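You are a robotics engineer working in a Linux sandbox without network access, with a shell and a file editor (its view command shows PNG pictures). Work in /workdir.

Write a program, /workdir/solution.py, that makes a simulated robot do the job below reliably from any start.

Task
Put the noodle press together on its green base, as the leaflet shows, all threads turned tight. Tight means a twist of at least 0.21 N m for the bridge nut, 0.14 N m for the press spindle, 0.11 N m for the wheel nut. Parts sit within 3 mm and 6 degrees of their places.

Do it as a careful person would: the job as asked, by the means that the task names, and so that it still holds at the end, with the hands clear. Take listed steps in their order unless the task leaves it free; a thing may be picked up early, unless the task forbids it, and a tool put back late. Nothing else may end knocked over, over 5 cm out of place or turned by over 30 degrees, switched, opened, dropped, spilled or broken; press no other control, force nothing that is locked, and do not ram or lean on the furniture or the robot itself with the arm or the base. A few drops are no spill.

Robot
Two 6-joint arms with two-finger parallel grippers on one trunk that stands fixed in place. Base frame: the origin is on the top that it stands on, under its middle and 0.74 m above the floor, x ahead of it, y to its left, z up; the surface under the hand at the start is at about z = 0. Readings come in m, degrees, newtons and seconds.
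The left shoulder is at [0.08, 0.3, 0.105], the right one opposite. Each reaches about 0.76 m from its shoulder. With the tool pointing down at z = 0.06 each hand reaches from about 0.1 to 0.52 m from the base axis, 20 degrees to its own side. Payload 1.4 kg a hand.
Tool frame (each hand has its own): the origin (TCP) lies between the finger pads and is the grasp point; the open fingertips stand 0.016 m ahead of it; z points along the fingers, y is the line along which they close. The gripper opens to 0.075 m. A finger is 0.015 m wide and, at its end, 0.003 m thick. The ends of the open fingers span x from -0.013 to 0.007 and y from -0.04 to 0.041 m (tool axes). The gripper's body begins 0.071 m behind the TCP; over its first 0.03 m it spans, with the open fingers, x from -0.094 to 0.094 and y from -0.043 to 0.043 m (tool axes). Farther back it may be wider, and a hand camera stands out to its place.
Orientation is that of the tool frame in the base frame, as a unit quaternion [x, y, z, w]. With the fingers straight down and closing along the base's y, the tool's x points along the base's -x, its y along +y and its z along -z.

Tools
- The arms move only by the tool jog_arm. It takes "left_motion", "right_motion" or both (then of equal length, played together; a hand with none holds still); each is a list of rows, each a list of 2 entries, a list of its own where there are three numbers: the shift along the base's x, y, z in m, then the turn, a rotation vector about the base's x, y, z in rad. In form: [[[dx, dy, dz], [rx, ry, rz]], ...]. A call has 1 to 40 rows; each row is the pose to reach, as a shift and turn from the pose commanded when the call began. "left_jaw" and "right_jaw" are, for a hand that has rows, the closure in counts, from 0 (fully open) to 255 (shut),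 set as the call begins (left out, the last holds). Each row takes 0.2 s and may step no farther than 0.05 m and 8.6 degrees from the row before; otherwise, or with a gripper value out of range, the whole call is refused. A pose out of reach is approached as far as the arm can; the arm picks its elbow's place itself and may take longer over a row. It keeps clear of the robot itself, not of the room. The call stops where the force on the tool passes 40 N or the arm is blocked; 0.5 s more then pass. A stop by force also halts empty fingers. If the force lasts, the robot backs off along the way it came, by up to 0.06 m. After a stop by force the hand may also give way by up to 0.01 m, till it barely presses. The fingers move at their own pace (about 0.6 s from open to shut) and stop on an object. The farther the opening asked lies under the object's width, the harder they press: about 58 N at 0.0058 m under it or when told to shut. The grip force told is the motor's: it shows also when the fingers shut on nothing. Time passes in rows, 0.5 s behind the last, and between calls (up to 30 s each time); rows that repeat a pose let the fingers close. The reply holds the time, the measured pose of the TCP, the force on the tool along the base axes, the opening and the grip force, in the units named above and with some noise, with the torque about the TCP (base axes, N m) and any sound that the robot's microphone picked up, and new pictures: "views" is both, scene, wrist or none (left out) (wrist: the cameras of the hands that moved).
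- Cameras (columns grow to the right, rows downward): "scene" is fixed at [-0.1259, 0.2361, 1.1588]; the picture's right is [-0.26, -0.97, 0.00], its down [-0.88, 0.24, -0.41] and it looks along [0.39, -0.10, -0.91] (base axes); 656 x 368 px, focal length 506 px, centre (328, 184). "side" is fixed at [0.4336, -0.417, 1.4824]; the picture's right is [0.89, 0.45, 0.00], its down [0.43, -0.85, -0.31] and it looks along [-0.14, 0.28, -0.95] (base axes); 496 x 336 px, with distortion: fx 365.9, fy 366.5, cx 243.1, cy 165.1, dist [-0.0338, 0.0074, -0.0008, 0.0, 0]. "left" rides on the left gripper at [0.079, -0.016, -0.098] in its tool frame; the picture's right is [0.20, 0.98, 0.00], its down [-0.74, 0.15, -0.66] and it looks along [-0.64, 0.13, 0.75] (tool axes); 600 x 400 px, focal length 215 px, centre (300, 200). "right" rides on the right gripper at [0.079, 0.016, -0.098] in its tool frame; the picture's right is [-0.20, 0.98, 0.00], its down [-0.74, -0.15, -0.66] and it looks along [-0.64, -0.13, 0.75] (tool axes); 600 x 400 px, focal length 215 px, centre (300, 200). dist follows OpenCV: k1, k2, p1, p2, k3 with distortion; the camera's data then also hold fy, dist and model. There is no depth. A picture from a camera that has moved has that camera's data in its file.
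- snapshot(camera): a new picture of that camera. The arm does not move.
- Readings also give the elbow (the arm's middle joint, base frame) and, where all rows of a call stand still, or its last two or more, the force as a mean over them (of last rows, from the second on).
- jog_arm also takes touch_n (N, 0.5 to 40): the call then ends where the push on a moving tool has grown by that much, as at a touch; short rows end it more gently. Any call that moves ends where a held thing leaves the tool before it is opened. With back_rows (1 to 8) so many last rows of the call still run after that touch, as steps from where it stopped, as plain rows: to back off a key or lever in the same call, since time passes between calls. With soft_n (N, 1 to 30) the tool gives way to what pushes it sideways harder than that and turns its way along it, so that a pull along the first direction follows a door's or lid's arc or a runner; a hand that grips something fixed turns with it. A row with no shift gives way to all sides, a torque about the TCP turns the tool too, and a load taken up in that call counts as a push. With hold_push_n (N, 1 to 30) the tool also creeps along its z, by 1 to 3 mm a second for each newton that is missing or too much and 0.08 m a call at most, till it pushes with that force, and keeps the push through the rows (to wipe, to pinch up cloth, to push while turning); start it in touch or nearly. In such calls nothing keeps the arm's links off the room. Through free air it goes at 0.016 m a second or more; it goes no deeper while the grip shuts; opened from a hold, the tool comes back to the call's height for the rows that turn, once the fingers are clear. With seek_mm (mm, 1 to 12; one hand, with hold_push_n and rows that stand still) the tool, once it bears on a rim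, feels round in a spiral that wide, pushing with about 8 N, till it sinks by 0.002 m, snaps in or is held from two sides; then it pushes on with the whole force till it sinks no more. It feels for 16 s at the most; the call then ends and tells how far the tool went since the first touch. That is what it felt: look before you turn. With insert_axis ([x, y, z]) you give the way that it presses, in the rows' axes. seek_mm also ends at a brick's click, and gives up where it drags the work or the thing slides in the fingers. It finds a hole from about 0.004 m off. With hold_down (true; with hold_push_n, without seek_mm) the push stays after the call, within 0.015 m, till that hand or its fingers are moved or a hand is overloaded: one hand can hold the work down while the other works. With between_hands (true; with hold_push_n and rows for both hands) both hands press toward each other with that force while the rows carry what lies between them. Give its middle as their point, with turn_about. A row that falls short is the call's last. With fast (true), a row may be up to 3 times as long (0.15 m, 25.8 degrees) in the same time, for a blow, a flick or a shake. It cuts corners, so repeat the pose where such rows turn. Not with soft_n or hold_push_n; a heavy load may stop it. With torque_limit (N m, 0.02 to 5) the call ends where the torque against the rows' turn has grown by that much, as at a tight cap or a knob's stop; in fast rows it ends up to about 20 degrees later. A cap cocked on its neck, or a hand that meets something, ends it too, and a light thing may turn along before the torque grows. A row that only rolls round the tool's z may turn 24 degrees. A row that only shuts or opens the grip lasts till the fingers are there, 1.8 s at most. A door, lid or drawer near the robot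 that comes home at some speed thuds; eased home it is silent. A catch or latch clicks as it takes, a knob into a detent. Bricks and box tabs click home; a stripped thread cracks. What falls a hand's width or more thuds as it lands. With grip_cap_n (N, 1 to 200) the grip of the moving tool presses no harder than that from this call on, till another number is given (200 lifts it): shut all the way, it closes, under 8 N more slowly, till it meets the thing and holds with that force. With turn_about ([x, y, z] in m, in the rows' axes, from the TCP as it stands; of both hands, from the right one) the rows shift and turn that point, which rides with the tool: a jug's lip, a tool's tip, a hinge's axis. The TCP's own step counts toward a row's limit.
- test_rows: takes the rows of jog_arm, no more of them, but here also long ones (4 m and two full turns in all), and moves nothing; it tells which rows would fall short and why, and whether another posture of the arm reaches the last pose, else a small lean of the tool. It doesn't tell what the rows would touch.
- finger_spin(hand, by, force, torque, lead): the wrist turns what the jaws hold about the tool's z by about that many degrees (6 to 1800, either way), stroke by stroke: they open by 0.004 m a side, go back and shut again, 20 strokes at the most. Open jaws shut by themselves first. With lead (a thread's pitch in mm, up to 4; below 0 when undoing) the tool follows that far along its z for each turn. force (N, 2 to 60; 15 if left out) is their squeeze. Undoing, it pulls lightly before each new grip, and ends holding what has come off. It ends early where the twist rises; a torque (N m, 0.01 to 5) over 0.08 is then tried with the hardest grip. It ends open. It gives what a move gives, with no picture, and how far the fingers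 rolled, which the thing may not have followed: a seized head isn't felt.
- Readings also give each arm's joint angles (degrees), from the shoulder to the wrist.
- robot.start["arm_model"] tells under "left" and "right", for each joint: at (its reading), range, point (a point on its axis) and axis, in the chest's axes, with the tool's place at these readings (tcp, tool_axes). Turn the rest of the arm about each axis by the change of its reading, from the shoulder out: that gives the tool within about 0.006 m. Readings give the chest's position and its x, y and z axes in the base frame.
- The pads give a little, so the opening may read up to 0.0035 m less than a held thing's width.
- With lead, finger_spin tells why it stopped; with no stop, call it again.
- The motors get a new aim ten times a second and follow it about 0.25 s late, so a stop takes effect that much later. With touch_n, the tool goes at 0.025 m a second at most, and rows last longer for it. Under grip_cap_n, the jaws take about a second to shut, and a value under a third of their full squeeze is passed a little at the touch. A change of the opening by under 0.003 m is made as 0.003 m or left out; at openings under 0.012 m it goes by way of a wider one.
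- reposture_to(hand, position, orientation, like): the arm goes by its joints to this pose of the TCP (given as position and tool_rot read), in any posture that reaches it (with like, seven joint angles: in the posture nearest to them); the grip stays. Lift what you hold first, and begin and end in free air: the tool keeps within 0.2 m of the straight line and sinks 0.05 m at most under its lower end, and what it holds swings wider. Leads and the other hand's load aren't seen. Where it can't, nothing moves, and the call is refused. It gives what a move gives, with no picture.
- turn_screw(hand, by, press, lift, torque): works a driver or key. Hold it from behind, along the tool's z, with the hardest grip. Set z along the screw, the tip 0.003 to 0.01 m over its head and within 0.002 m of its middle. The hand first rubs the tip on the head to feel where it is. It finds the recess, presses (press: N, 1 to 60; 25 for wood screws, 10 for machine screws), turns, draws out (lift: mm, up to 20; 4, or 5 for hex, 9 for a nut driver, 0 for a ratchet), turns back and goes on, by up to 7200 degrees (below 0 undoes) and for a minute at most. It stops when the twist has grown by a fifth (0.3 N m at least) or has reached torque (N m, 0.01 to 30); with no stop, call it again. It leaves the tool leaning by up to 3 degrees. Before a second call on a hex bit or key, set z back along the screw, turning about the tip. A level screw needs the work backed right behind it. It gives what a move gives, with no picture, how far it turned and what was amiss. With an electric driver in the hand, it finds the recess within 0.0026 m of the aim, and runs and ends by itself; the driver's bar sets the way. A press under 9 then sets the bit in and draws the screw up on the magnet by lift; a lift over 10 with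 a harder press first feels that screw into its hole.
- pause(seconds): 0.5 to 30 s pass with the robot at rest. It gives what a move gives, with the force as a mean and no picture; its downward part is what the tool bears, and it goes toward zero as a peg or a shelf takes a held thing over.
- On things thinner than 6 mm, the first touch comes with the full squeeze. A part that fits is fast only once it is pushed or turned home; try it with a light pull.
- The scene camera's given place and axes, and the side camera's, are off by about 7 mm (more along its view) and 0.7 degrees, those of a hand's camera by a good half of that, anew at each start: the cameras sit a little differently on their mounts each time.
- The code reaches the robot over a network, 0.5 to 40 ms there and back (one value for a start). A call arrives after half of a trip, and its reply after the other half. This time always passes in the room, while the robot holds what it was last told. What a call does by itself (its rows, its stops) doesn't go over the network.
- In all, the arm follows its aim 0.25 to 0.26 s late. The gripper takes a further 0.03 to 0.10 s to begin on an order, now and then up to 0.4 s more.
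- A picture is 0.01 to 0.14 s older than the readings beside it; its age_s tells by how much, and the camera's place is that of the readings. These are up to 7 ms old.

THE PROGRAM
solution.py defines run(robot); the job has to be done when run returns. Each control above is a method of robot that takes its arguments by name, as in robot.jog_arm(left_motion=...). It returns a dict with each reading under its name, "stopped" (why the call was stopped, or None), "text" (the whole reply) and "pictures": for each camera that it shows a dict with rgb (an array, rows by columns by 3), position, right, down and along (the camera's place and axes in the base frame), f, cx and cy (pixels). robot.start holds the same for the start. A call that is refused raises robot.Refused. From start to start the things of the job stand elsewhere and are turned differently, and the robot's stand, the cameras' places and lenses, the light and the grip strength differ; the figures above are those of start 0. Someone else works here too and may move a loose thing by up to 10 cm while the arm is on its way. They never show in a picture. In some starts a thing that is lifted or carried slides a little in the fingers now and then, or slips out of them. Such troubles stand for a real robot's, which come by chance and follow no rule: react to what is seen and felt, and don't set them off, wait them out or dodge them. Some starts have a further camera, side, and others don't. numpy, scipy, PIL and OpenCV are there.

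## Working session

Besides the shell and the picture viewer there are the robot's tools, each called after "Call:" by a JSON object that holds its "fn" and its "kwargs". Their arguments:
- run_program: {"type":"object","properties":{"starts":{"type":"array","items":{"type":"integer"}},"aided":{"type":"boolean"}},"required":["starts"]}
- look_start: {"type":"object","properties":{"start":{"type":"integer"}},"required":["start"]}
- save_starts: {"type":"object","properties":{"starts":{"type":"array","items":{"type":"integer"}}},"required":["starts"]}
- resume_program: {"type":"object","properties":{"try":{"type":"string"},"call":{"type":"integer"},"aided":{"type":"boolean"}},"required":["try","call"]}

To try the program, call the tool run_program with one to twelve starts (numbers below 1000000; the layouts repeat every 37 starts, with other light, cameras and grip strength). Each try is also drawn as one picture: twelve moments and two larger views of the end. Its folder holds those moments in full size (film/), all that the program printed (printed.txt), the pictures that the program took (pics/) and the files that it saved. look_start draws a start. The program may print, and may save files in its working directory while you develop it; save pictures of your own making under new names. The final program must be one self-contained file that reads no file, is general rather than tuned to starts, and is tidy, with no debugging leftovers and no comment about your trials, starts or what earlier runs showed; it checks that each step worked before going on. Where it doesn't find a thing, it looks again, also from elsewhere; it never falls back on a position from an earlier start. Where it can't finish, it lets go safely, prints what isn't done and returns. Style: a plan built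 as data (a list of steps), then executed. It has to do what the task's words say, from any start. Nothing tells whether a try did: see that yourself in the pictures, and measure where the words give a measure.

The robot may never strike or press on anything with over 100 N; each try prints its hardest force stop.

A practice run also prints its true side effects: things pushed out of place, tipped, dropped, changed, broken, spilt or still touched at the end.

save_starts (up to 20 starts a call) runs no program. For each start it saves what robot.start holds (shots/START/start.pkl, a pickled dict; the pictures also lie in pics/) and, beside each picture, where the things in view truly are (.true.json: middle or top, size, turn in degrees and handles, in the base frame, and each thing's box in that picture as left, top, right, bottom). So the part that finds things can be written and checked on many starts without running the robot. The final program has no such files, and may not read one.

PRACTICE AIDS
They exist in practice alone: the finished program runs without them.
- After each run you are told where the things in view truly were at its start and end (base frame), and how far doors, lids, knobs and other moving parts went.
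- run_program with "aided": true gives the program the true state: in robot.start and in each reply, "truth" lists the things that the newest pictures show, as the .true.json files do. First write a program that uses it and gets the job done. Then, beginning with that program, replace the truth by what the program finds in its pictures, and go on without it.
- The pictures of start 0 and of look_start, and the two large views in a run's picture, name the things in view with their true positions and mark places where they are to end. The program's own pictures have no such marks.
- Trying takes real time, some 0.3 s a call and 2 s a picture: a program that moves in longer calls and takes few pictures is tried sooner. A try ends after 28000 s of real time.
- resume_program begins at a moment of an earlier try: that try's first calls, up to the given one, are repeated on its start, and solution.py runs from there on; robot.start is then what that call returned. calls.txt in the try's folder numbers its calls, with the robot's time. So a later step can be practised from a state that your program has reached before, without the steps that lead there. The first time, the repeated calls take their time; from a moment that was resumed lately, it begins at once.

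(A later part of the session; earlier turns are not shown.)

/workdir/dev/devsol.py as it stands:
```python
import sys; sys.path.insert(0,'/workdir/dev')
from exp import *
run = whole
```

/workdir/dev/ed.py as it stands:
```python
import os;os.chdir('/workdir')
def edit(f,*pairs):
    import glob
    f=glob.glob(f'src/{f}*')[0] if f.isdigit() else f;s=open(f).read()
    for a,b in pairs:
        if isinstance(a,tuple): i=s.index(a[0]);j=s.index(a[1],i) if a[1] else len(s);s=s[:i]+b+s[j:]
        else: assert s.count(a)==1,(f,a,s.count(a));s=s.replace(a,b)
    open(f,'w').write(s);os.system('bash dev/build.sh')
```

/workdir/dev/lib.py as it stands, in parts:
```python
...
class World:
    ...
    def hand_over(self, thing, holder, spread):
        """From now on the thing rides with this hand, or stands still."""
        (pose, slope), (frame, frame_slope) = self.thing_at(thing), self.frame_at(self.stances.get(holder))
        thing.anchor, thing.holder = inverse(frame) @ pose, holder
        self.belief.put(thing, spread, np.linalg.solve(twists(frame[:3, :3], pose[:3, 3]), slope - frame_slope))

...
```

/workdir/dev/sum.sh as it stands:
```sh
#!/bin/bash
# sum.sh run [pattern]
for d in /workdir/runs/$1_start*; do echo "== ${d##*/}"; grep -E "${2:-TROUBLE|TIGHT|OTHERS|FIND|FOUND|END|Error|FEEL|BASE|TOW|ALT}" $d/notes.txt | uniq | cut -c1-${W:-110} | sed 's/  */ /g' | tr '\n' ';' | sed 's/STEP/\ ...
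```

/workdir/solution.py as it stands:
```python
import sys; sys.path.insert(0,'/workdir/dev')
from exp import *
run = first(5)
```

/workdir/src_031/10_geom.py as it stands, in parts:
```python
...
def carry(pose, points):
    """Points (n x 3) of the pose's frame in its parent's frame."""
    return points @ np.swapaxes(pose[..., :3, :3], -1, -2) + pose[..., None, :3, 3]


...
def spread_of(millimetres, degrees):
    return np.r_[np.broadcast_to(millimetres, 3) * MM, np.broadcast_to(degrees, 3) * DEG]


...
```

```bash
cd /workdir/dev; export OMP_NUM_THREADS=1; grep -n "def nudged" -A8 ../src/10_geom.py; python - <<'E'
from ed import edit
edit('70',('''            world.hand_over(thing, arm.hand, spread_of(0.1, 0.1))
''','''            thing.anchor = thing.anchor @ transfer.spin
            world.hand_over(thing, arm.hand, spread_of(0.1, 0.1))
'''),('carry(transfer.spin, hold.pinched)','hold.pinched'))
E
cd ..; printf "import sys; sys.path.insert(0,'/workdir/dev')\nfrom exp import *\nrun = first(5)\n" > solution.py
```

```text
40:def nudged(pose, step):
41-    """The pose shifted by step[:3] and turned about its origin by step[3:] (parent's axes)."""
42-    return make_pose(pose[:3, 3] + step[..., :3], Rotation.from_rotvec(step[..., 3:]).as_matrix() @ pose[:3, :3])
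43-
44-
45-def spread_of(millimetres, degrees):
46-    return np.r_[np.broadcast_to(millimetres, 3) * MM, np.broadcast_to(degrees, 3) * DEG]
47-
48-
```

Call:
{"fn": "run_program", "kwargs": {"starts": [45,46,47], "aided": true}}

```text
start 45: the program ran to its end; ended at 388 s after 209 calls; force stops 0; side effects: none; picture: runs/032_start45/film.png
truly, at the start (base frame, m): drip pan middle [0.206, 0.36, 0.009], turned 120.0 degrees; noodle sieve middle [0.186, 0.521, 0.013], turned -39.0 degrees; barrel yoke middle [0.354, 0.405, 0.008], turned -98.0 degrees; noodle die middle [0.364, -0.058, 0.007], turned -83.0 degrees; dough barrel middle [0.321, -0.382, 0.03], turned -176.0 degrees; wooden plunger middle [0.277, -0.055, 0.04], turned 100.0 degrees; thrust pad middle [0.55, -0.041, 0.009], turned -14.0 degrees; press bridge middle [0.513, 0.302, 0.012], turned -90.0 degrees; short pillar middle [0.259, -0.238, 0.028], turned 8.0 degrees; tall pillar middle [0.471, 0.045, 0.05], turned -93.0 degrees; short pillar middle [0.437, -0.325, 0.028], turned -119.0 degrees; tall pillar middle [0.505, -0.014, 0.05], turned -81.0 degrees; hand wheel middle [0.354, 0.579, 0.006], turned 169.0 degrees; bridge nut middle [0.516, 0.064, 0.01], turned 105.0 degrees; bridge nut middle [0.623, -0.123, 0.01], turned 163.0 degrees; press spindle middle [0.429, -0.237, 0.013], turned 4.0 degrees
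truly, at the end (base frame, m): drip pan middle [0.36, 0.151, 0.027], turned -22.0 degrees; noodle sieve middle [0.361, 0.151, 0.034], turned -128.0 degrees; barrel yoke middle [0.36, 0.149, 0.081], turned -90.0 degrees; noodle die middle [0.364, -0.058, 0.007], turned -83.0 degrees; dough barrel middle [0.321, -0.382, 0.03], turned -176.0 degrees; wooden plunger middle [0.277, -0.055, 0.04], turned 100.0 degrees; thrust pad middle [0.55, -0.041, 0.009], turned -14.0 degrees; press bridge middle [0.513, 0.302, 0.012], turned -90.0 degrees; short pillar middle [0.361, 0.232, 0.046], turned 58.0 degrees; tall pillar middle [0.471, 0.045, 0.05], turned -93.0 degrees; short pillar middle [0.361, 0.069, 0.046], turned -68.0 degrees; tall pillar middle [0.505, -0.014, 0.05], turned -81.0 degrees; hand wheel middle [0.354, 0.579, 0.006], turned 169.0 degrees; bridge nut middle [0.516, 0.064, 0.01], turned 105.0 degrees; bridge nut middle [0.623, -0.123, 0.01], turned 163.0 degrees; press spindle middle [0.429, -0.237, 0.013], turned 4.0 degrees

start 46: the program ran to its end; ended at 427 s after 216 calls; force stops 0; side effects: none; picture: runs/032_start46/film.png
truly, at the start (base frame, m): drip pan middle [0.205, 0.116, 0.009], turned 153.0 degrees; noodle sieve middle [0.222, 0.314, 0.013], turned -69.0 degrees; barrel yoke middle [0.374, 0.292, 0.008], turned 94.0 degrees; noodle die middle [0.607, -0.348, 0.007], turned -127.0 degrees; dough barrel middle [0.238, -0.413, 0.03], turned 127.0 degrees; wooden plunger middle [0.345, -0.157, 0.04], turned 156.0 degrees; thrust pad middle [0.194, -0.184, 0.009], turned 30.0 degrees; press bridge middle [0.498, 0.379, 0.012], turned -97.0 degrees; short pillar middle [0.484, 0.016, 0.028], turned 180.0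 degrees; tall pillar middle [0.466, -0.182, 0.05], turned -88.0 degrees; short pillar middle [0.167, -0.046, 0.028], turned -61.0 degrees; tall pillar middle [0.516, -0.207, 0.05], turned -84.0 degrees; hand wheel middle [0.337, 0.51, 0.006], turned -111.0 degrees; bridge nut middle [0.577, -0.177, 0.01], turned 55.0 degrees; bridge nut middle [0.242, -0.2, 0.01], turned 152.0 degrees; press spindle middle [0.318, -0.254, 0.013], turned 151.0 degrees
truly, at the end (base frame, m): drip pan middle [0.361, -0.001, 0.027], turned 133.0 degrees; noodle sieve middle [0.361, 0.0, 0.034], turned -74.0 degrees; barrel yoke middle [0.361, -0.001, 0.081], turned 90.0 degrees; noodle die middle [0.607, -0.348, 0.007], turned -127.0 degrees; dough barrel middle [0.238, -0.413, 0.03], turned 127.0 degrees; wooden plunger middle [0.345, -0.157, 0.04], turned 156.0 degrees; thrust pad middle [0.194, -0.184, 0.009], turned 30.0 degrees; press bridge middle [0.498, 0.379, 0.012], turned -97.0 degrees; short pillar middle [0.359, 0.082, 0.046], turned -139.0 degrees; tall pillar middle [0.466, -0.182, 0.05], turned -88.0 degrees; short pillar middle [0.36, -0.082, 0.046], turned -42.0 degrees; tall pillar middle [0.516, -0.207, 0.05], turned -84.0 degrees; hand wheel middle [0.337, 0.51, 0.006], turned -111.0 degrees; bridge nut middle [0.577, -0.177, 0.01], turned 55.0 degrees; bridge nut middle [0.242, -0.2, 0.01], turned 152.0 degrees; press spindle middle [0.318, -0.254, 0.013], turned 151.0 degrees

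start 47: the program ran to its end; ended at 467 s after 253 calls; force stops 0; side effects: none; picture: runs/032_start47/film.png
truly, at the start (base frame, m): drip pan middle [0.199, 0.136, 0.009], turned 21.0 degrees; noodle sieve middle [0.227, 0.311, 0.013], turned 2.0 degrees; barrel yoke middle [0.379, 0.204, 0.008], turned 63.0 degrees; noodle die middle [0.081, -0.157, 0.007], turned -167.0 degrees; dough barrel middle [0.557, -0.403, 0.03], turned 117.0 degrees; wooden plunger middle [0.494, -0.164, 0.04], turned 88.0 degrees; thrust pad middle [0.375, -0.473, 0.009], turned 9.0 degrees; press bridge middle [0.542, 0.339, 0.012], turned 58.0 degrees; short pillar middle [0.23, -0.54, 0.028], turned -17.0 degrees; tall pillar middle [0.433, -0.246, 0.05], turned -79.0 degrees; short pillar middle [0.513, 0.037, 0.028], turned -19.0 degrees; tall pillar middle [0.332, -0.205, 0.05], turned -97.0 degrees; hand wheel middle [0.157, 0.436, 0.006], turned -169.0 degrees; bridge nut middle [0.367, -0.364, 0.01], turned -52.0 degrees; bridge nut middle [0.342, -0.426, 0.01], turned -100.0 degrees; press spindle middle [0.521, -0.084, 0.013], turned -159.0 degrees
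truly, at the end (base frame, m): drip pan middle [0.361, -0.049, 0.027], turned -8.0 degrees; noodle sieve middle [0.36, -0.05, 0.034], turned -6.0 degrees; barrel yoke middle [0.36, -0.051, 0.081], turned 90.0 degrees; noodle die middle [0.081, -0.157, 0.007], turned -167.0 degrees; dough barrel middle [0.557, -0.403, 0.03], turned 117.0 degrees; wooden plunger middle [0.494, -0.164, 0.04], turned 88.0 degrees; thrust pad middle [0.375, -0.473, 0.009], turned 9.0 degrees; press bridge middle [0.542, 0.339, 0.012], turned 58.0 degrees; short pillar middle [0.359, -0.132, 0.046], turned 126.0 degrees; tall pillar middle [0.433, -0.246, 0.05], turned -79.0 degrees; short pillar middle [0.36, 0.032, 0.046], turned -19.0 degrees; tall pillar middle [0.332, -0.205, 0.05], turned -97.0 degrees; hand wheel middle [0.157, 0.436, 0.006], turned -169.0 degrees; bridge nut middle [0.367, -0.364, 0.01], turned -52.0 degrees; bridge nut middle [0.342, -0.426, 0.01], turned -100.0 degrees; press spindle middle [0.521, -0.084, 0.013], turned -159.0 degrees
```

```bash
cd /workdir; W=85 dev/sum.sh 032 "STEP|TROUBLE|FEEL|FELT|inserted|ALT|END|Error|!!"
```

```text
== 032_start45

STEP 0 drip pan;59 inserted [-0.3 0.5 2.8] 1 [0.2, 1.1, 9.2] -0.03 2.7 50.1;
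STEP 1 noodle sieve;94 inserted [-0.1 0.3 1.8] 1 [1.2, 0.0, 6.2] -0.02 2.9 50.5;
STEP 2 short pillar;131 inserted [0.7 0.2 0.3] 0 [-2.5, -0.1, 5.1] -0.03 22.2 50.0;
STEP 3 short pillar;164 inserted [1.5 1.1 2.2] 0 [1.5, 2.0, 1.7] -0.02 22.0 49.8;
STEP 4 barrel yoke;194 inserted [-0.4 -0.9 0.7] 0 [1.9, 0.4, 0.2] -0.02 66.1 49.4;END;
== 032_start46

STEP 0 drip pan;54 inserted [ 1.3 -0. 0.7] 0 [-0.2, 0.1, -0.1] -0.03 1.8 58.0;55 look lr sup 0.89 base 0.82 [ 1.4 0.3 -1.6 1.3 0.6 1.4] ALT;
STEP 1 noodle sieve;87 inserted [ 0.4 -0.3 0.3] 0 [0.8, 0.2, 1.0] -0.04 2.5 57.5;
STEP 2 short pillar;113 look lr sup 0.80 base 0.95 [ 5.7 -0.1 -8.9 0.1 8.6 -0.4] ALT;120 FEEL [191.6] [ 0.6 -0.5 191.6] 0 [-4.2, 2.2, 6.5] 0.0 22.0 57.7;124 !! the left tool went since the first touch: [0.0026, -0.0009, -0.0584];128 FELT [132.9] [ 0.8 -1.1 132.9] 0 [2.3, -1.7, -1.7] 0.0 22.0 57.7;132 inserted [-0.1 -1.1 -1.3] 0 [1.6, -0.5, 1.6] 0.0 22.0 58.1;
STEP 3 short pillar;162 FEEL [192.] [ 0.7 -0.4 192. ] 0 [-1.7, 1.5, 4.5] 0.03 22.5 58.3;167 FELT [115.8] [ -0.9 0.4 115.8] 0 [0.8, -1.5, 0.0] -0.02 22.5 58.1;171 inserted [1. 0.2 0.5] 0 [-0.7, 0.8, 1.8] 0.01 22.5 57.9;
STEP 4 barrel yoke;201 inserted [0.3 0.3 0.7] 0 [0.9, -0.2, 0.2] 0.02 66.6 56.8;END;
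== 032_start47

STEP 0 drip pan;54 look lr sup 0.62 base 0.77 [-2.8 -0.3 2.3 -1. -1.5 -0.8] ALT;62 inserted [1.2 1.7 0.7] 0 [0.8, -1.0, 0.8] 0.03 2.6 57.4;
STEP 1 noodle sieve;99 inserted [ 0.6 -0.8 0.8] 0 [1.9, -1.8, 3.0] -0.02 2.3 56.8;
STEP 2 short pillar;135 inserted [ 0.2 -0.1 -0.3] 0 [-0.1, 0.1, 0.3] -0.03 23.0 57.3;
STEP 3 short pillar;TROUBLE short pillar: it can't be set down as it is held;193 FEEL [191.5] [ 1.2 -0.6 191.5] 0 [-0.6, 1.1, 6.5] 0.06 22.4 56.7;197 !! the left tool went since the first touch: [-0.0001, -0.0001, -0.058];201 FELT [131.6] [ -0.2 -0.3 131.6] 0 [2.2, -2.4, 0.1] 0.04 22.2 57.4;207 inserted [ 0.1 0.5 -0.2] -1 [-1.2, 0.7, 1.9] 0.0 22.1 56.4;210 !! left hand out of reach, approached as far as the arm can: row 1 (row 1: the ar;
STEP 4 barrel yoke;238 inserted [0.8 0.5 0.1] 0 [-0.6, 0.6, 0.4] 0.03 66.5 56.5;END;
```

```bash
cd /workdir; cp dev/devsol.py solution.py; rm -rf src_033; cp -r src src_033; df -h . | tail -1; du -sh runs
```

```text
/dev/vda        252G   15G   67G  18% /
13G	runs
```

Call:
{"fn": "run_program", "kwargs": {"starts": [48,49,50,52,53,54,55,57,58,59,60,61], "aided": true}}

```text
start 48: the program ran to its end; ended at 2255 s after 886 calls; force stops 0; side effects: none; picture: runs/033_start48/film.png
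truly, at the start (base frame, m): drip pan middle [0.259, 0.225, 0.009], turned 31.0 degrees; noodle sieve middle [0.196, 0.056, 0.013], turned 67.0 degrees; barrel yoke middle [0.455, 0.24, 0.008], turned -105.0 degrees; noodle die middle [0.182, -0.225, 0.007], turned 133.0 degrees; dough barrel middle [0.187, -0.121, 0.03], turned 131.0 degrees; wooden plunger middle [0.178, -0.401, 0.04], turned 158.0 degrees; thrust pad middle [0.448, -0.146, 0.009], turned -163.0 degrees; press bridge middle [0.194, 0.498, 0.012], turned 159.0 degrees; short pillar middle [0.495, 0.003, 0.028], turned -146.0 degrees; tall pillar middle [0.517, -0.111, 0.05], turned -97.0 degrees; short pillar middle [0.239, -0.402, 0.028], turned -121.0 degrees; tall pillar middle [0.4, -0.234, 0.05], turned -98.0 degrees; hand wheel middle [0.369, 0.496, 0.006], turned 36.0 degrees; bridge nut middle [0.353, -0.186, 0.01], turned 68.0 degrees; bridge nut middle [0.296, -0.36, 0.01], turned 123.0 degrees; press spindle middle [0.606, -0.218, 0.013], turned 133.0 degrees
truly, at the end (base frame, m): drip pan middle [0.36, 0.001, 0.027], turned 4.0 degrees; noodle sieve middle [0.36, 0.0, 0.034], turned 76.0 degrees; barrel yoke middle [0.36, -0.001, 0.081], turned -89.0 degrees; noodle die middle [0.36, 0.0, 0.09], turned 144.0 degrees; dough barrel middle [0.36, 0.001, 0.116], turned -170.0 degrees; wooden plunger middle [0.361, 0.001, 0.126], turned -60.0 degrees; thrust pad middle [0.36, 0.001, 0.167], turned -151.0 degrees; press bridge middle [0.359, 0.0, 0.195], turned 90.0 degrees; short pillar middle [0.36, 0.082, 0.045], turned -87.0 degrees; tall pillar middle [0.359, 0.082, 0.133], turned -84.0 degrees; short pillar middle [0.36, -0.081, 0.045], turned -9.0 degrees; tall pillar middle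 [0.36, -0.081, 0.133], turned -78.0 degrees; hand wheel middle [0.359, -0.001, 0.231], turned -3.0 degrees; bridge nut middle [0.36, 0.082, 0.207], turned 106.0 degrees; bridge nut middle [0.36, -0.082, 0.207], turned -135.0 degrees; press spindle middle [0.359, 0.0, 0.212], turned -126.0 degrees

start 49: the program ran to its end; ended at 2129 s after 857 calls; force stops 0; side effects: none; picture: runs/033_start49/film.png
truly, at the start (base frame, m): drip pan middle [0.167, 0.419, 0.009], turned 119.0 degrees; noodle sieve middle [0.097, 0.576, 0.013], turned -24.0 degrees; barrel yoke middle [0.394, 0.511, 0.008], turned -101.0 degrees; noodle die middle [0.442, -0.259, 0.007], turned 105.0 degrees; dough barrel middle [0.203, 0.295, 0.03], turned 118.0 degrees; wooden plunger middle [0.591, -0.062, 0.04], turned 40.0 degrees; thrust pad middle [0.236, 0.211, 0.009], turned 113.0 degrees; press bridge middle [0.594, 0.56, 0.012], turned -166.0 degrees; short pillar middle [0.471, 0.248, 0.028], turned 108.0 degrees; tall pillar middle [0.437, 0.069, 0.05], turned -94.0 degrees; short pillar middle [0.39, -0.041, 0.028], turned 97.0 degrees; tall pillar middle [0.393, 0.062, 0.05], turned -78.0 degrees; hand wheel middle [0.432, 0.707, 0.006], turned -152.0 degrees; bridge nut middle [0.285, -0.027, 0.01], turned 67.0 degrees; bridge nut middle [0.175, 0.05, 0.01], turned 154.0 degrees; press spindle middle [0.262, -0.209, 0.013], turned -86.0 degrees
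truly, at the end (base frame, m): drip pan middle [0.36, 0.25, 0.027], turned 117.0 degrees; noodle sieve middle [0.36, 0.25, 0.034], turned -141.0 degrees; barrel yoke middle [0.361, 0.251, 0.081], turned 90.0 degrees; noodle die middle [0.361, 0.251, 0.09], turned 158.0 degrees; dough barrel middle [0.361, 0.251, 0.116], turned 78.0 degrees; wooden plunger middle [0.361, 0.25, 0.126], turned 72.0 degrees; thrust pad middle [0.36, 0.25, 0.167], turned 170.0 degrees; press bridge middle [0.36, 0.249, 0.195], turned 89.0 degrees; short pillar middle [0.36, 0.332, 0.045], turned 69.0 degrees; tall pillar middle [0.361, 0.168, 0.133], turned -102.0 degrees; short pillar middle [0.36, 0.168, 0.045], turned 117.0 degrees; tall pillar middle [0.361, 0.332, 0.133], turned -73.0 degrees; hand wheel middle [0.36, 0.249, 0.231], turned -153.0 degrees; bridge nut middle [0.36, 0.168, 0.207], turned 141.0 degrees; bridge nut middle [0.36, 0.332, 0.207], turned -122.0 degrees; press spindle middle [0.36, 0.249, 0.212], turned -83.0 degrees

start 50: the program ran to its end; ended at 2272 s after 893 calls; force stops 0; side effects: none; picture: runs/033_start50/film.png
truly, at the start (base frame, m): drip pan middle [0.181, 0.128, 0.009], turned -157.0 degrees; noodle sieve middle [0.265, 0.302, 0.013], turned 124.0 degrees; barrel yoke middle [0.427, 0.214, 0.008], turned -60.0 degrees; noodle die middle [0.371, -0.409, 0.007], turned -124.0 degrees; dough barrel middle [0.228, -0.107, 0.03], turned -4.0 degrees; wooden plunger middle [0.405, -0.502, 0.04], turned 35.0 degrees; thrust pad middle [0.135, -0.201, 0.009], turned -75.0 degrees; press bridge middle [0.543, 0.305, 0.012], turned 86.0 degrees; short pillar middle [0.249, -0.027, 0.028], turned -105.0 degrees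; tall pillar middle [0.397, -0.27, 0.05], turned -104.0 degrees; short pillar middle [0.483, -0.011, 0.028], turned -167.0 degrees; tall pillar middle [0.356, -0.217, 0.05], turned -57.0 degrees; hand wheel middle [0.295, 0.465, 0.006], turned -174.0 degrees; bridge nut middle [0.279, -0.494, 0.01], turned -143.0 degrees; bridge nut middle [0.29, -0.43, 0.01], turned 81.0 degrees; press spindle middle [0.267, -0.275, 0.013], turned -37.0 degrees
truly, at the end (base frame, m): drip pan middle [0.361, -0.05, 0.027], turned 172.0 degrees; noodle sieve middle [0.36, -0.05, 0.034], turned 46.0 degrees; barrel yoke middle [0.361, -0.051, 0.081], turned -90.0 degrees; noodle die middle [0.36, -0.05, 0.09], turned -94.0 degrees; dough barrel middle [0.359, -0.05, 0.116], turned -4.0 degrees; wooden plunger middle [0.36, -0.049, 0.126], turned 93.0 degrees; thrust pad middle [0.36, -0.05, 0.167], turned 8.0 degrees; press bridge middle [0.359, -0.051, 0.195], turned 90.0 degrees; short pillar middle [0.36, 0.031, 0.045], turned -85.0 degrees; tall pillar middle [0.361, -0.132, 0.133], turned -75.0 degrees; short pillar middle [0.36, -0.133, 0.045], turned -157.0 degrees; tall pillar middle [0.361, 0.032, 0.133], turned -23.0 degrees; hand wheel middle [0.359, -0.051, 0.231], turned 117.0 degrees; bridge nut middle [0.36, -0.132, 0.207], turned -39.0 degrees; bridge nut middle [0.36, 0.032, 0.207], turned -167.0 degrees; press spindle middle [0.359, -0.051, 0.212], turned -73.0 degrees

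start 52: the program ran to its end; ended at 2234 s after 892 calls; force stops 0; side effects: none; picture: runs/033_start52/film.png
truly, at the start (base frame, m): drip pan middle [0.194, 0.154, 0.009], turned 9.0 degrees; noodle sieve middle [0.275, 0.393, 0.013], turned -61.0 degrees; barrel yoke middle [0.323, 0.212, 0.008], turned -89.0 degrees; noodle die middle [0.256, -0.24, 0.007], turned -140.0 degrees; dough barrel middle [0.188, -0.45, 0.03], turned 57.0 degrees; wooden plunger middle [0.166, -0.08, 0.04], turned 93.0 degrees; thrust pad middle [0.35, -0.488, 0.009], turned 84.0 degrees; press bridge middle [0.512, 0.004, 0.012], turned 79.0 degrees; short pillar middle [0.42, -0.21, 0.028], turned -152.0 degrees; tall pillar middle [0.357, -0.21, 0.05], turned -65.0 degrees; short pillar middle [0.455, -0.269, 0.028], turned 43.0 degrees; tall pillar middle [0.402, -0.283, 0.05], turned -80.0 degrees; hand wheel middle [0.441, 0.395, 0.006], turned 9.0 degrees; bridge nut middle [0.387, -0.377, 0.01], turned -91.0 degrees; bridge nut middle [0.401, -0.486, 0.01], turned -158.0 degrees; press spindle middle [0.584, -0.344, 0.013], turned -137.0 degrees
truly, at the end (base frame, m): drip pan middle [0.359, -0.05, 0.027], turned -25.0 degrees; noodle sieve middle [0.36, -0.05, 0.034], turned -126.0 degrees; barrel yoke middle [0.36, -0.049, 0.081], turned -90.0 degrees; noodle die middle [0.361, -0.049, 0.09], turned 169.0 degrees; dough barrel middle [0.36, -0.05, 0.116], turned 80.0 degrees; wooden plunger middle [0.361, -0.049, 0.126], turned 76.0 degrees; thrust pad middle [0.36, -0.05, 0.167], turned 134.0 degrees; press bridge middle [0.359, -0.05, 0.195], turned 90.0 degrees; short pillar middle [0.36, 0.033, 0.045], turned -164.0 degrees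; tall pillar middle [0.361, 0.032, 0.133], turned -58.0 degrees; short pillar middle [0.36, -0.132, 0.045], turned -6.0 degrees; tall pillar middle [0.36, -0.132, 0.133], turned -59.0 degrees; hand wheel middle [0.359, -0.05, 0.231], turned -36.0 degrees; bridge nut middle [0.36, 0.032, 0.207], turned -8.0 degrees; bridge nut middle [0.36, -0.132, 0.207], turned -66.0 degrees; press spindle middle [0.359, -0.05, 0.212], turned -46.0 degrees

start 53: the program ran to its end; ended at 2481 s after 1023 calls; force stops 0; side effects: none; picture: runs/033_start53/film.png
truly, at the start (base frame, m): drip pan middle [0.184, 0.071, 0.009], turned -152.0 degrees; noodle sieve middle [0.248, 0.283, 0.013], turned 138.0 degrees; barrel yoke middle [0.381, 0.177, 0.008], turned -85.0 degrees; noodle die middle [0.128, -0.209, 0.007], turned 106.0 degrees; dough barrel middle [0.195, -0.078, 0.03], turned -168.0 degrees; wooden plunger middle [0.374, -0.517, 0.04], turned 90.0 degrees; thrust pad middle [0.372, -0.577, 0.009], turned -144.0 degrees; press bridge middle [0.561, 0.214, 0.012], turned 23.0 degrees; short pillar middle [0.466, 0.111, 0.028], turned 58.0 degrees; tall pillar middle [0.371, -0.27, 0.05], turned -72.0 degrees; short pillar middle [0.275, -0.277, 0.028], turned -51.0 degrees; tall pillar middle [0.354, -0.318, 0.05], turned -105.0 degrees; hand wheel middle [0.397, 0.371, 0.006], turned 37.0 degrees; bridge nut middle [0.5, -0.182, 0.01], turned -117.0 degrees; bridge nut middle [0.225, -0.362, 0.01], turned -89.0 degrees; press spindle middle [0.207, -0.181, 0.013], turned -76.0 degrees
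truly, at the end (base frame, m): drip pan middle [0.359, -0.1, 0.027], turned -158.0 degrees; noodle sieve middle [0.36, -0.1, 0.034], turned 38.0 degrees; barrel yoke middle [0.36, -0.1, 0.081], turned -90.0 degrees; noodle die middle [0.36, -0.1, 0.09], turned 86.0 degrees; dough barrel middle [0.36, -0.1, 0.116], turned 143.0 degrees; wooden plunger middle [0.361, -0.1, 0.126], turned 159.0 degrees; thrust pad middle [0.36, -0.1, 0.167], turned -66.0 degrees; press bridge middle [0.359, -0.101, 0.195], turned -90.0 degrees; short pillar middle [0.36, -0.019, 0.045], turned 25.0 degrees; tall pillar middle [0.36, -0.018, 0.133], turned -12.0 degrees; short pillar middle [0.36, -0.183, 0.045], turned -22.0 degrees; tall pillar middle [0.36, -0.182, 0.133], turned -85.0 degrees; hand wheel middle [0.359, -0.101, 0.231], turned -40.0 degrees; bridge nut middle [0.36, -0.018, 0.207], turned -76.0 degrees; bridge nut middle [0.36, -0.182, 0.207], turned 40.0 degrees; press spindle middle [0.359, -0.101, 0.212], turned -86.0 degrees

start 54: the program ran to its end; ended at 2332 s after 1001 calls; force stops 0; side effects: none; picture: runs/033_start54/film.png
truly, at the start (base frame, m): drip pan middle [0.177, 0.097, 0.009], turned -24.0 degrees; noodle sieve middle [0.187, 0.288, 0.013], turned 70.0 degrees; barrel yoke middle [0.348, 0.393, 0.008], turned -83.0 degrees; noodle die middle [0.144, -0.212, 0.007], turned 66.0 degrees; dough barrel middle [0.282, -0.121, 0.03], turned -174.0 degrees; wooden plunger middle [0.126, -0.081, 0.04], turned -162.0 degrees; thrust pad middle [0.374, -0.259, 0.009], turned -143.0 degrees; press bridge middle [0.511, 0.53, 0.012], turned 106.0 degrees; short pillar middle [0.232, -0.211, 0.028], turned -62.0 degrees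; tall pillar middle [0.354, -0.04, 0.05], turned -71.0 degrees; short pillar middle [0.307, -0.342, 0.028], turned 3.0 degrees; tall pillar middle [0.565, 0.009, 0.05], turned -94.0 degrees; hand wheel middle [0.306, 0.639, 0.006], turned -174.0 degrees; bridge nut middle [0.228, -0.032, 0.01], turned 128.0 degrees; bridge nut middle [0.478, 0.15, 0.01], turned 69.0 degrees; press spindle middle [0.482, -0.264, 0.013], turned -11.0 degrees
truly, at the end (base frame, m): drip pan middle [0.361, 0.15, 0.027], turned 14.0 degrees; noodle sieve middle [0.36, 0.149, 0.034], turned 85.0 degrees; barrel yoke middle [0.361, 0.151, 0.081], turned -90.0 degrees; noodle die middle [0.361, 0.15, 0.09], turned -171.0 degrees; dough barrel middle [0.36, 0.15, 0.116], turned -110.0 degrees; wooden plunger middle [0.36, 0.15, 0.126], turned -76.0 degrees; thrust pad middle [0.359, 0.15, 0.167], turned -97.0 degrees; press bridge middle [0.359, 0.151, 0.195], turned 90.0 degrees; short pillar middle [0.361, 0.232, 0.045], turned 8.0 degrees; tall pillar middle [0.359, 0.232, 0.133], turned -50.0 degrees; short pillar middle [0.361, 0.068, 0.045], turned 32.0 degrees; tall pillar middle [0.36, 0.068, 0.133], turned -109.0 degrees; hand wheel middle [0.359, 0.15, 0.231], turned 127.0 degrees; bridge nut middle [0.36, 0.068, 0.207], turned -167.0 degrees; bridge nut middle [0.36, 0.232, 0.207], turned 176.0 degrees; press spindle middle [0.359, 0.151, 0.212], turned -112.0 degrees

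start 55: the program ran to its end; ended at 1934 s after 844 calls; force stops 0; side effects: none; picture: runs/033_start55/film.png
truly, at the start (base frame, m): drip pan middle [0.181, 0.214, 0.009], turned -9.0 degrees; noodle sieve middle [0.194, 0.362, 0.013], turned 116.0 degrees; barrel yoke middle [0.366, 0.21, 0.008], turned -76.0 degrees; noodle die middle [0.391, -0.245, 0.007], turned 79.0 degrees; dough barrel middle [0.328, -0.565, 0.03], turned 139.0 degrees; wooden plunger middle [0.228, -0.508, 0.04], turned 104.0 degrees; thrust pad middle [0.288, -0.203, 0.009], turned 148.0 degrees; press bridge middle [0.506, 0.173, 0.012], turned -86.0 degrees; short pillar middle [0.53, 0.035, 0.028], turned 154.0 degrees; tall pillar middle [0.52, -0.122, 0.05], turned -78.0 degrees; short pillar middle [0.418, -0.311, 0.028], turned 129.0 degrees; tall pillar middle [0.531, -0.203, 0.05], turned -55.0 degrees; hand wheel middle [0.572, 0.392, 0.006], turned -109.0 degrees; bridge nut middle [0.247, 0.047, 0.01], turned -53.0 degrees; bridge nut middle [0.577, -0.435, 0.01], turned 174.0 degrees; press spindle middle [0.324, -0.358, 0.013], turned 139.0 degrees
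truly, at the end (base frame, m): drip pan middle [0.36, -0.05, 0.027], turned 25.0 degrees; noodle sieve middle [0.36, -0.049, 0.034], turned 91.0 degrees; barrel yoke middle [0.36, -0.049, 0.081], turned -90.0 degrees; noodle die middle [0.36, -0.05, 0.09], turned 69.0 degrees; dough barrel middle [0.36, -0.049, 0.116], turned -151.0 degrees; wooden plunger middle [0.36, -0.05, 0.126], turned -170.0 degrees; press bridge middle [0.36, -0.05, 0.195], turned -90.0 degrees; tall pillar middle [0.36, 0.032, 0.133], turned -59.0 degrees; tall pillar middle [0.36, -0.132, 0.133], turned -37.0 degrees; hand wheel middle [0.572, 0.392, 0.006], turned -109.0 degrees; bridge nut middle [0.36, 0.032, 0.207], turned -2.0 degrees; bridge nut middle [0.36, -0.132, 0.207], turned -117.0 degrees; press spindle middle [0.398, -0.314, 0.013], turned 78.0 degrees; wheel nut middle [0.606, -0.381, 0.008], turned -140.0 degrees; spindle holder middle [0.46, -0.37, 0.018], turned -90.0 degrees

start 57: the program ran to its end; ended at 2306 s after 967 calls; force stops 0; side effects: none; picture: runs/033_start57/film.png
truly, at the start (base frame, m): drip pan middle [0.227, 0.283, 0.009], turned -33.0 degrees; noodle sieve middle [0.235, 0.509, 0.013], turned -18.0 degrees; barrel yoke middle [0.391, 0.289, 0.008], turned -88.0 degrees; noodle die middle [0.177, -0.013, 0.007], turned -87.0 degrees; dough barrel middle [0.28, -0.109, 0.03], turned -98.0 degrees; wooden plunger middle [0.365, -0.151, 0.04], turned 77.0 degrees; thrust pad middle [0.134, -0.201, 0.009], turned -148.0 degrees; press bridge middle [0.497, 0.268, 0.012], turned 71.0 degrees; short pillar middle [0.508, 0.077, 0.028], turned -72.0 degrees; tall pillar middle [0.435, -0.108, 0.05], turned -96.0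 degrees; short pillar middle [0.241, -0.039, 0.028], turned 175.0 degrees; tall pillar middle [0.525, -0.143, 0.05], turned -93.0 degrees; hand wheel middle [0.474, 0.531, 0.006], turned -165.0 degrees; bridge nut middle [0.277, -0.276, 0.01], turned -25.0 degrees; bridge nut middle [0.269, -0.217, 0.01], turned -125.0 degrees; press spindle middle [0.344, -0.453, 0.013], turned -173.0 degrees
truly, at the end (base frame, m): drip pan middle [0.361, 0.049, 0.027], turned -16.0 degrees; noodle sieve middle [0.36, 0.05, 0.034], turned -104.0 degrees; barrel yoke middle [0.36, 0.049, 0.081], turned -90.0 degrees; noodle die middle [0.36, 0.049, 0.09], turned -25.0 degrees; dough barrel middle [0.36, 0.049, 0.116], turned -49.0 degrees; wooden plunger middle [0.36, 0.049, 0.126], turned 89.0 degrees; thrust pad middle [0.359, 0.049, 0.167], turned 122.0 degrees; press bridge middle [0.36, 0.051, 0.195], turned 89.0 degrees; short pillar middle [0.361, 0.132, 0.045], turned -100.0 degrees; tall pillar middle [0.361, 0.132, 0.133], turned -115.0 degrees; short pillar middle [0.361, -0.032, 0.045], turned -175.0 degrees; tall pillar middle [0.359, -0.032, 0.133], turned -72.0 degrees; hand wheel middle [0.36, 0.051, 0.231], turned 155.0 degrees; bridge nut middle [0.36, -0.032, 0.207], turned 122.0 degrees; bridge nut middle [0.36, 0.132, 0.207], turned -41.0 degrees; press spindle middle [0.36, 0.051, 0.212], turned -34.0 degrees

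start 58: the program ran to its end; ended at 2310 s after 927 calls; force stops 0; side effects: none; picture: runs/033_start58/film.png
truly, at the start (base frame, m): drip pan middle [0.218, 0.329, 0.009], turned 176.0 degrees; noodle sieve middle [0.237, 0.499, 0.013], turned -123.0 degrees; barrel yoke middle [0.432, 0.511, 0.008], turned 73.0 degrees; noodle die middle [0.199, 0.065, 0.007], turned 146.0 degrees; dough barrel middle [0.343, -0.213, 0.03], turned 134.0 degrees; wooden plunger middle [0.353, -0.298, 0.04], turned 74.0 degrees; thrust pad middle [0.288, 0.005, 0.009], turned -138.0 degrees; press bridge middle [0.433, 0.332, 0.012], turned -161.0 degrees; short pillar middle [0.167, 0.142, 0.028], turned 109.0 degrees; tall pillar middle [0.535, 0.051, 0.05], turned -107.0 degrees; short pillar middle [0.234, 0.178, 0.028], turned 115.0 degrees; tall pillar middle [0.552, -0.062, 0.05], turned -109.0 degrees; hand wheel middle [0.192, 0.635, 0.006], turned 176.0 degrees; bridge nut middle [0.326, -0.053, 0.01], turned 53.0 degrees; bridge nut middle [0.543, 0.131, 0.01], turned 106.0 degrees; press spindle middle [0.136, -0.177, 0.013], turned 86.0 degrees
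truly, at the end (base frame, m): drip pan middle [0.368, 0.147, 0.027], turned 161.0 degrees; noodle sieve middle [0.367, 0.147, 0.034], turned 156.0 degrees; barrel yoke middle [0.368, 0.146, 0.081], turned -85.0 degrees; noodle die middle [0.368, 0.146, 0.09], turned -150.0 degrees; dough barrel middle [0.368, 0.146, 0.116], turned -180.0 degrees; wooden plunger middle [0.369, 0.146, 0.126], turned 110.0 degrees; thrust pad middle [0.369, 0.146, 0.167], turned -101.0 degrees; press bridge middle [0.367, 0.146, 0.195], turned -86.0 degrees; short pillar middle [0.374, 0.065, 0.045], turned 85.0 degrees; tall pillar middle [0.361, 0.228, 0.133], turned -52.0 degrees; short pillar middle [0.361, 0.228, 0.045], turned 180.0 degrees; tall pillar middle [0.374, 0.065, 0.133], turned -74.0 degrees; hand wheel middle [0.367, 0.146, 0.231], turned 109.0 degrees; bridge nut middle [0.374, 0.064, 0.207], turned 110.0 degrees; bridge nut middle [0.361, 0.228, 0.207], turned -172.0 degrees; press spindle middle [0.367, 0.146, 0.212], turned -23.0 degrees

start 59: the program ran to its end; ended at 2324 s after 978 calls; force stops 0; side effects: none; picture: runs/033_start59/film.png
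truly, at the start (base frame, m): drip pan middle [0.175, 0.231, 0.009], turned -174.0 degrees; noodle sieve middle [0.159, 0.42, 0.013], turned 0.0 degrees; barrel yoke middle [0.38, 0.295, 0.008], turned -89.0 degrees; noodle die middle [0.13, -0.179, 0.007], turned 44.0 degrees; dough barrel middle [0.192, -0.036, 0.03], turned 76.0 degrees; wooden plunger middle [0.22, -0.278, 0.04], turned 144.0 degrees; thrust pad middle [0.477, -0.122, 0.009], turned 122.0 degrees; press bridge middle [0.609, 0.319, 0.012], turned -72.0 degrees; short pillar middle [0.209, 0.117, 0.028], turned -172.0 degrees; tall pillar middle [0.425, -0.108, 0.05], turned -103.0 degrees; short pillar middle [0.248, -0.171, 0.028], turned 149.0 degrees; tall pillar middle [0.468, -0.079, 0.05], turned -81.0 degrees; hand wheel middle [0.477, 0.531, 0.006], turned 46.0 degrees; bridge nut middle [0.329, -0.401, 0.01], turned -149.0 degrees; bridge nut middle [0.469, -0.386, 0.01], turned -105.0 degrees; press spindle middle [0.439, -0.485, 0.013], turned -26.0 degrees
truly, at the end (base frame, m): drip pan middle [0.36, 0.051, 0.027], turned -127.0 degrees; noodle sieve middle [0.36, 0.052, 0.034], turned -85.0 degrees; barrel yoke middle [0.361, 0.05, 0.081], turned -90.0 degrees; noodle die middle [0.361, 0.05, 0.09], turned -167.0 degrees; dough barrel middle [0.362, 0.049, 0.116], turned 87.0 degrees; wooden plunger middle [0.362, 0.049, 0.126], turned -149.0 degrees; thrust pad middle [0.361, 0.049, 0.167], turned 90.0 degrees; press bridge middle [0.36, 0.049, 0.195], turned -91.0 degrees; short pillar middle [0.361, 0.132, 0.045], turned 178.0 degrees; tall pillar middle [0.36, -0.032, 0.133], turned -94.0 degrees; short pillar middle [0.36, -0.032, 0.045], turned 147.0 degrees; tall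 pillar middle [0.361, 0.132, 0.133], turned -19.0 degrees; hand wheel middle [0.36, 0.049, 0.231], turned -26.0 degrees; bridge nut middle [0.36, -0.032, 0.207], turned -61.0 degrees; bridge nut middle [0.36, 0.132, 0.207], turned -18.0 degrees; press spindle middle [0.36, 0.049, 0.211], turned -40.0 degrees

start 60: the program ran to its end; ended at 2205 s after 856 calls; force stops 0; side effects: none; picture: runs/033_start60/film.png
truly, at the start (base frame, m): drip pan middle [0.232, 0.38, 0.009], turned -93.0 degrees; noodle sieve middle [0.225, 0.54, 0.013], turned 122.0 degrees; barrel yoke middle [0.406, 0.396, 0.008], turned -107.0 degrees; noodle die middle [0.223, 0.15, 0.007], turned 91.0 degrees; dough barrel middle [0.142, -0.118, 0.03], turned -175.0 degrees; wooden plunger middle [0.146, 0.144, 0.04], turned 62.0 degrees; thrust pad middle [0.452, -0.332, 0.009], turned -6.0 degrees; press bridge middle [0.523, 0.526, 0.012], turned -93.0 degrees; short pillar middle [0.537, -0.264, 0.028], turned 159.0 degrees; tall pillar middle [0.515, 0.041, 0.05], turned -92.0 degrees; short pillar middle [0.385, -0.301, 0.028], turned 88.0 degrees; tall pillar middle [0.385, -0.018, 0.05], turned -99.0 degrees; hand wheel middle [0.363, 0.602, 0.006], turned 8.0 degrees; bridge nut middle [0.609, -0.079, 0.01], turned -27.0 degrees; bridge nut middle [0.469, 0.043, 0.01], turned 164.0 degrees; press spindle middle [0.245, -0.338, 0.013], turned -163.0 degrees
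truly, at the end (base frame, m): drip pan middle [0.36, 0.151, 0.027], turned 126.0 degrees; noodle sieve middle [0.362, 0.15, 0.034], turned 18.0 degrees; barrel yoke middle [0.36, 0.15, 0.081], turned 90.0 degrees; noodle die middle [0.361, 0.151, 0.09], turned 101.0 degrees; dough barrel middle [0.361, 0.151, 0.116], turned -66.0 degrees; wooden plunger middle [0.361, 0.151, 0.126], turned 70.0 degrees; thrust pad middle [0.361, 0.151, 0.167], turned 37.0 degrees; press bridge middle [0.359, 0.15, 0.195], turned -90.0 degrees; short pillar middle [0.361, 0.232, 0.045], turned -161.0 degrees; tall pillar middle [0.361, 0.232, 0.133], turned -34.0 degrees; short pillar middle [0.361, 0.068, 0.045], turned 135.0 degrees; tall pillar middle [0.36, 0.068, 0.133], turned -91.0 degrees; hand wheel middle [0.359, 0.15, 0.231], turned -52.0 degrees; bridge nut middle [0.36, 0.068, 0.207], turned 43.0 degrees; bridge nut middle [0.36, 0.232, 0.207], turned 152.0 degrees; press spindle middle [0.359, 0.15, 0.212], turned -63.0 degrees

start 61: the program ran to its end; ended at 2332 s after 934 calls; force stops 0; side effects: none; picture: runs/033_start61/film.png
truly, at the start (base frame, m): drip pan middle [0.245, 0.213, 0.009], turned 68.0 degrees; noodle sieve middle [0.217, 0.357, 0.013], turned -13.0 degrees; barrel yoke middle [0.391, 0.237, 0.008], turned -80.0 degrees; noodle die middle [0.213, 0.079, 0.007], turned -3.0 degrees; dough barrel middle [0.206, -0.359, 0.03], turned 151.0 degrees; wooden plunger middle [0.232, -0.087, 0.04], turned -13.0 degrees; thrust pad middle [0.379, -0.41, 0.009], turned -87.0 degrees; press bridge middle [0.488, 0.16, 0.012], turned 93.0 degrees; short pillar middle [0.535, -0.158, 0.028], turned -155.0 degrees; tall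 pillar middle [0.36, -0.239, 0.05], turned -106.0 degrees; short pillar middle [0.183, -0.502, 0.028], turned -178.0 degrees; tall pillar middle [0.351, -0.292, 0.05], turned -102.0 degrees; hand wheel middle [0.608, 0.415, 0.006], turned -124.0 degrees; bridge nut middle [0.267, -0.255, 0.01], turned 77.0 degrees; bridge nut middle [0.44, -0.395, 0.01], turned -150.0 degrees; press spindle middle [0.134, -0.16, 0.013], turned 69.0 degrees
truly, at the end (base frame, m): drip pan middle [0.361, 0.0, 0.027], turned 69.0 degrees; noodle sieve middle [0.36, 0.0, 0.034], turned -41.0 degrees; barrel yoke middle [0.36, 0.001, 0.081], turned -90.0 degrees; noodle die middle [0.36, 0.0, 0.09], turned 58.0 degrees; dough barrel middle [0.359, -0.001, 0.116], turned -138.0 degrees; wooden plunger middle [0.359, -0.001, 0.126], turned -6.0 degrees; thrust pad middle [0.36, 0.0, 0.167], turned -37.0 degrees; press bridge middle [0.361, 0.0, 0.195], turned 90.0 degrees; short pillar middle [0.359, 0.082, 0.045], turned -125.0 degrees; tall pillar middle [0.36, 0.082, 0.133], turned -75.0 degrees; short pillar middle [0.361, -0.082, 0.045], turned -129.0 degrees; tall pillar middle [0.359, -0.082, 0.133], turned -61.0 degrees; hand wheel middle [0.361, 0.0, 0.231], turned -121.0 degrees; bridge nut middle [0.36, 0.082, 0.207], turned 153.0 degrees; bridge nut middle [0.36, -0.082, 0.207], turned -63.0 degrees; press spindle middle [0.361, 0.0, 0.212], turned -14.0 degrees
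```

```bash
cd /workdir; W=70 dev/sum.sh 033 "TROUBLE|FIND|END|Error|TOW"; grep TIGHT runs/033*/notes.txt | awk '{printf "%s ",$3} NR%4==0{printf "| "}'
```

```text
== 033_start48
TROUBLE bridge nut: the thread has not caught;TROUBLE press spindle: it isn't where it was;629 FIND;663 FIND;END;
== 033_start49
END;
== 033_start50
TROUBLE hand wheel: it isn't where it was;720 FIND;TROUBLE hand wheel: it isn't where it was;END;
== 033_start52
END;
== 033_start53
169 FIND;TROUBLE barrel yoke: it can't be set down as it is held;TROUBLE wooden plunger: it doesn't go in;386 FIND;TROUBLE press spindle: it doesn't sit in its place;TROUBLE press spindle: the fingers didn't get it;TROUBLE press spindle: it isn't where it was;TROUBLE hand wheel: it isn't where it was;TROUBLE hand wheel: it slipped out of the fingers;859 FIND;TROUBLE hand wheel: it slipped out of the fingers;END;
== 033_start54
TROUBLE drip pan: it isn't where it was;TROUBLE barrel yoke: it doesn't go in;TROUBLE noodle die: the fingers didn't get it;TROUBLE press spindle: the arm was stopped on its way;TROUBLE hand wheel: it isn't where it was;END;
== 033_start55
TROUBLE bridge nut: the thread has not caught;TROUBLE press spindle: it slipped out of the fingers;618 FIND;620 TOW right [ 0.404 -0.186] [ 0.369 -0.301];634 FIND;TROUBLE press spindle: it isn't where it was;647 FIND;TROUBLE press spindle: it is nowhere to be seen;689 FIND;TROUBLE press spindle: it isn't where it was;696 FIND;TROUBLE press spindle: it is nowhere to be seen;738 FIND;TROUBLE press spindle: it isn't where it was;745 FIND;TROUBLE press spindle: it is nowhere to be seen;787 FIND;TROUBLE press spindle: it isn't where it was;794 FIND;TROUBLE press spindle: it is nowhere to be seen;836 FIND;TROUBLE press spindle: it isn't where it was;TROUBLE Stopped: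 the press spindle could not be fitted. Not done: pre;END;
== 033_start57
TROUBLE drip pan: it isn't where it was;TROUBLE thrust pad: the fingers didn't get it;TROUBLE bridge nut: it slipped out of the fingers;582 FIND;TROUBLE bridge nut: it slipped out of the fingers;599 FIND;TROUBLE bridge nut: it slipped out of the fingers;616 FIND;END;
== 033_start58
TROUBLE dough barrel: it isn't where it was;246 FIND;TROUBLE press spindle: it isn't where it was;TROUBLE press spindle: the arm was stopped on its way;TROUBLE press spindle: it doesn't sit in its place;TROUBLE press spindle: the arm was stopped on its way;TROUBLE press spindle: the fingers didn't get it;TROUBLE press spindle: it isn't where it was;END;
== 033_start59
TROUBLE noodle sieve: it isn't where it was;TROUBLE press bridge: the arm was stopped on its way;TROUBLE hand wheel: it isn't where it was;END;
== 033_start60
END;
== 033_start61
TROUBLE wooden plunger: it doesn't go in;TROUBLE hand wheel: it doesn't go in;END;
2097 2118 2046 2098 | 2102 2100 2124 2100 | 2136 2159 2091 2099 | 2135 2144 2053 2110 | 2159 2117 2075 2104 | 2120 2098 2116 2105 | 2122 2106 2143 2162 | 2071 2114 2137 2099 | 2049 2181 2119 2124 | 2085 2183 2092 2135 | 2080 2080 2095 2099 | 2061 2087 
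```

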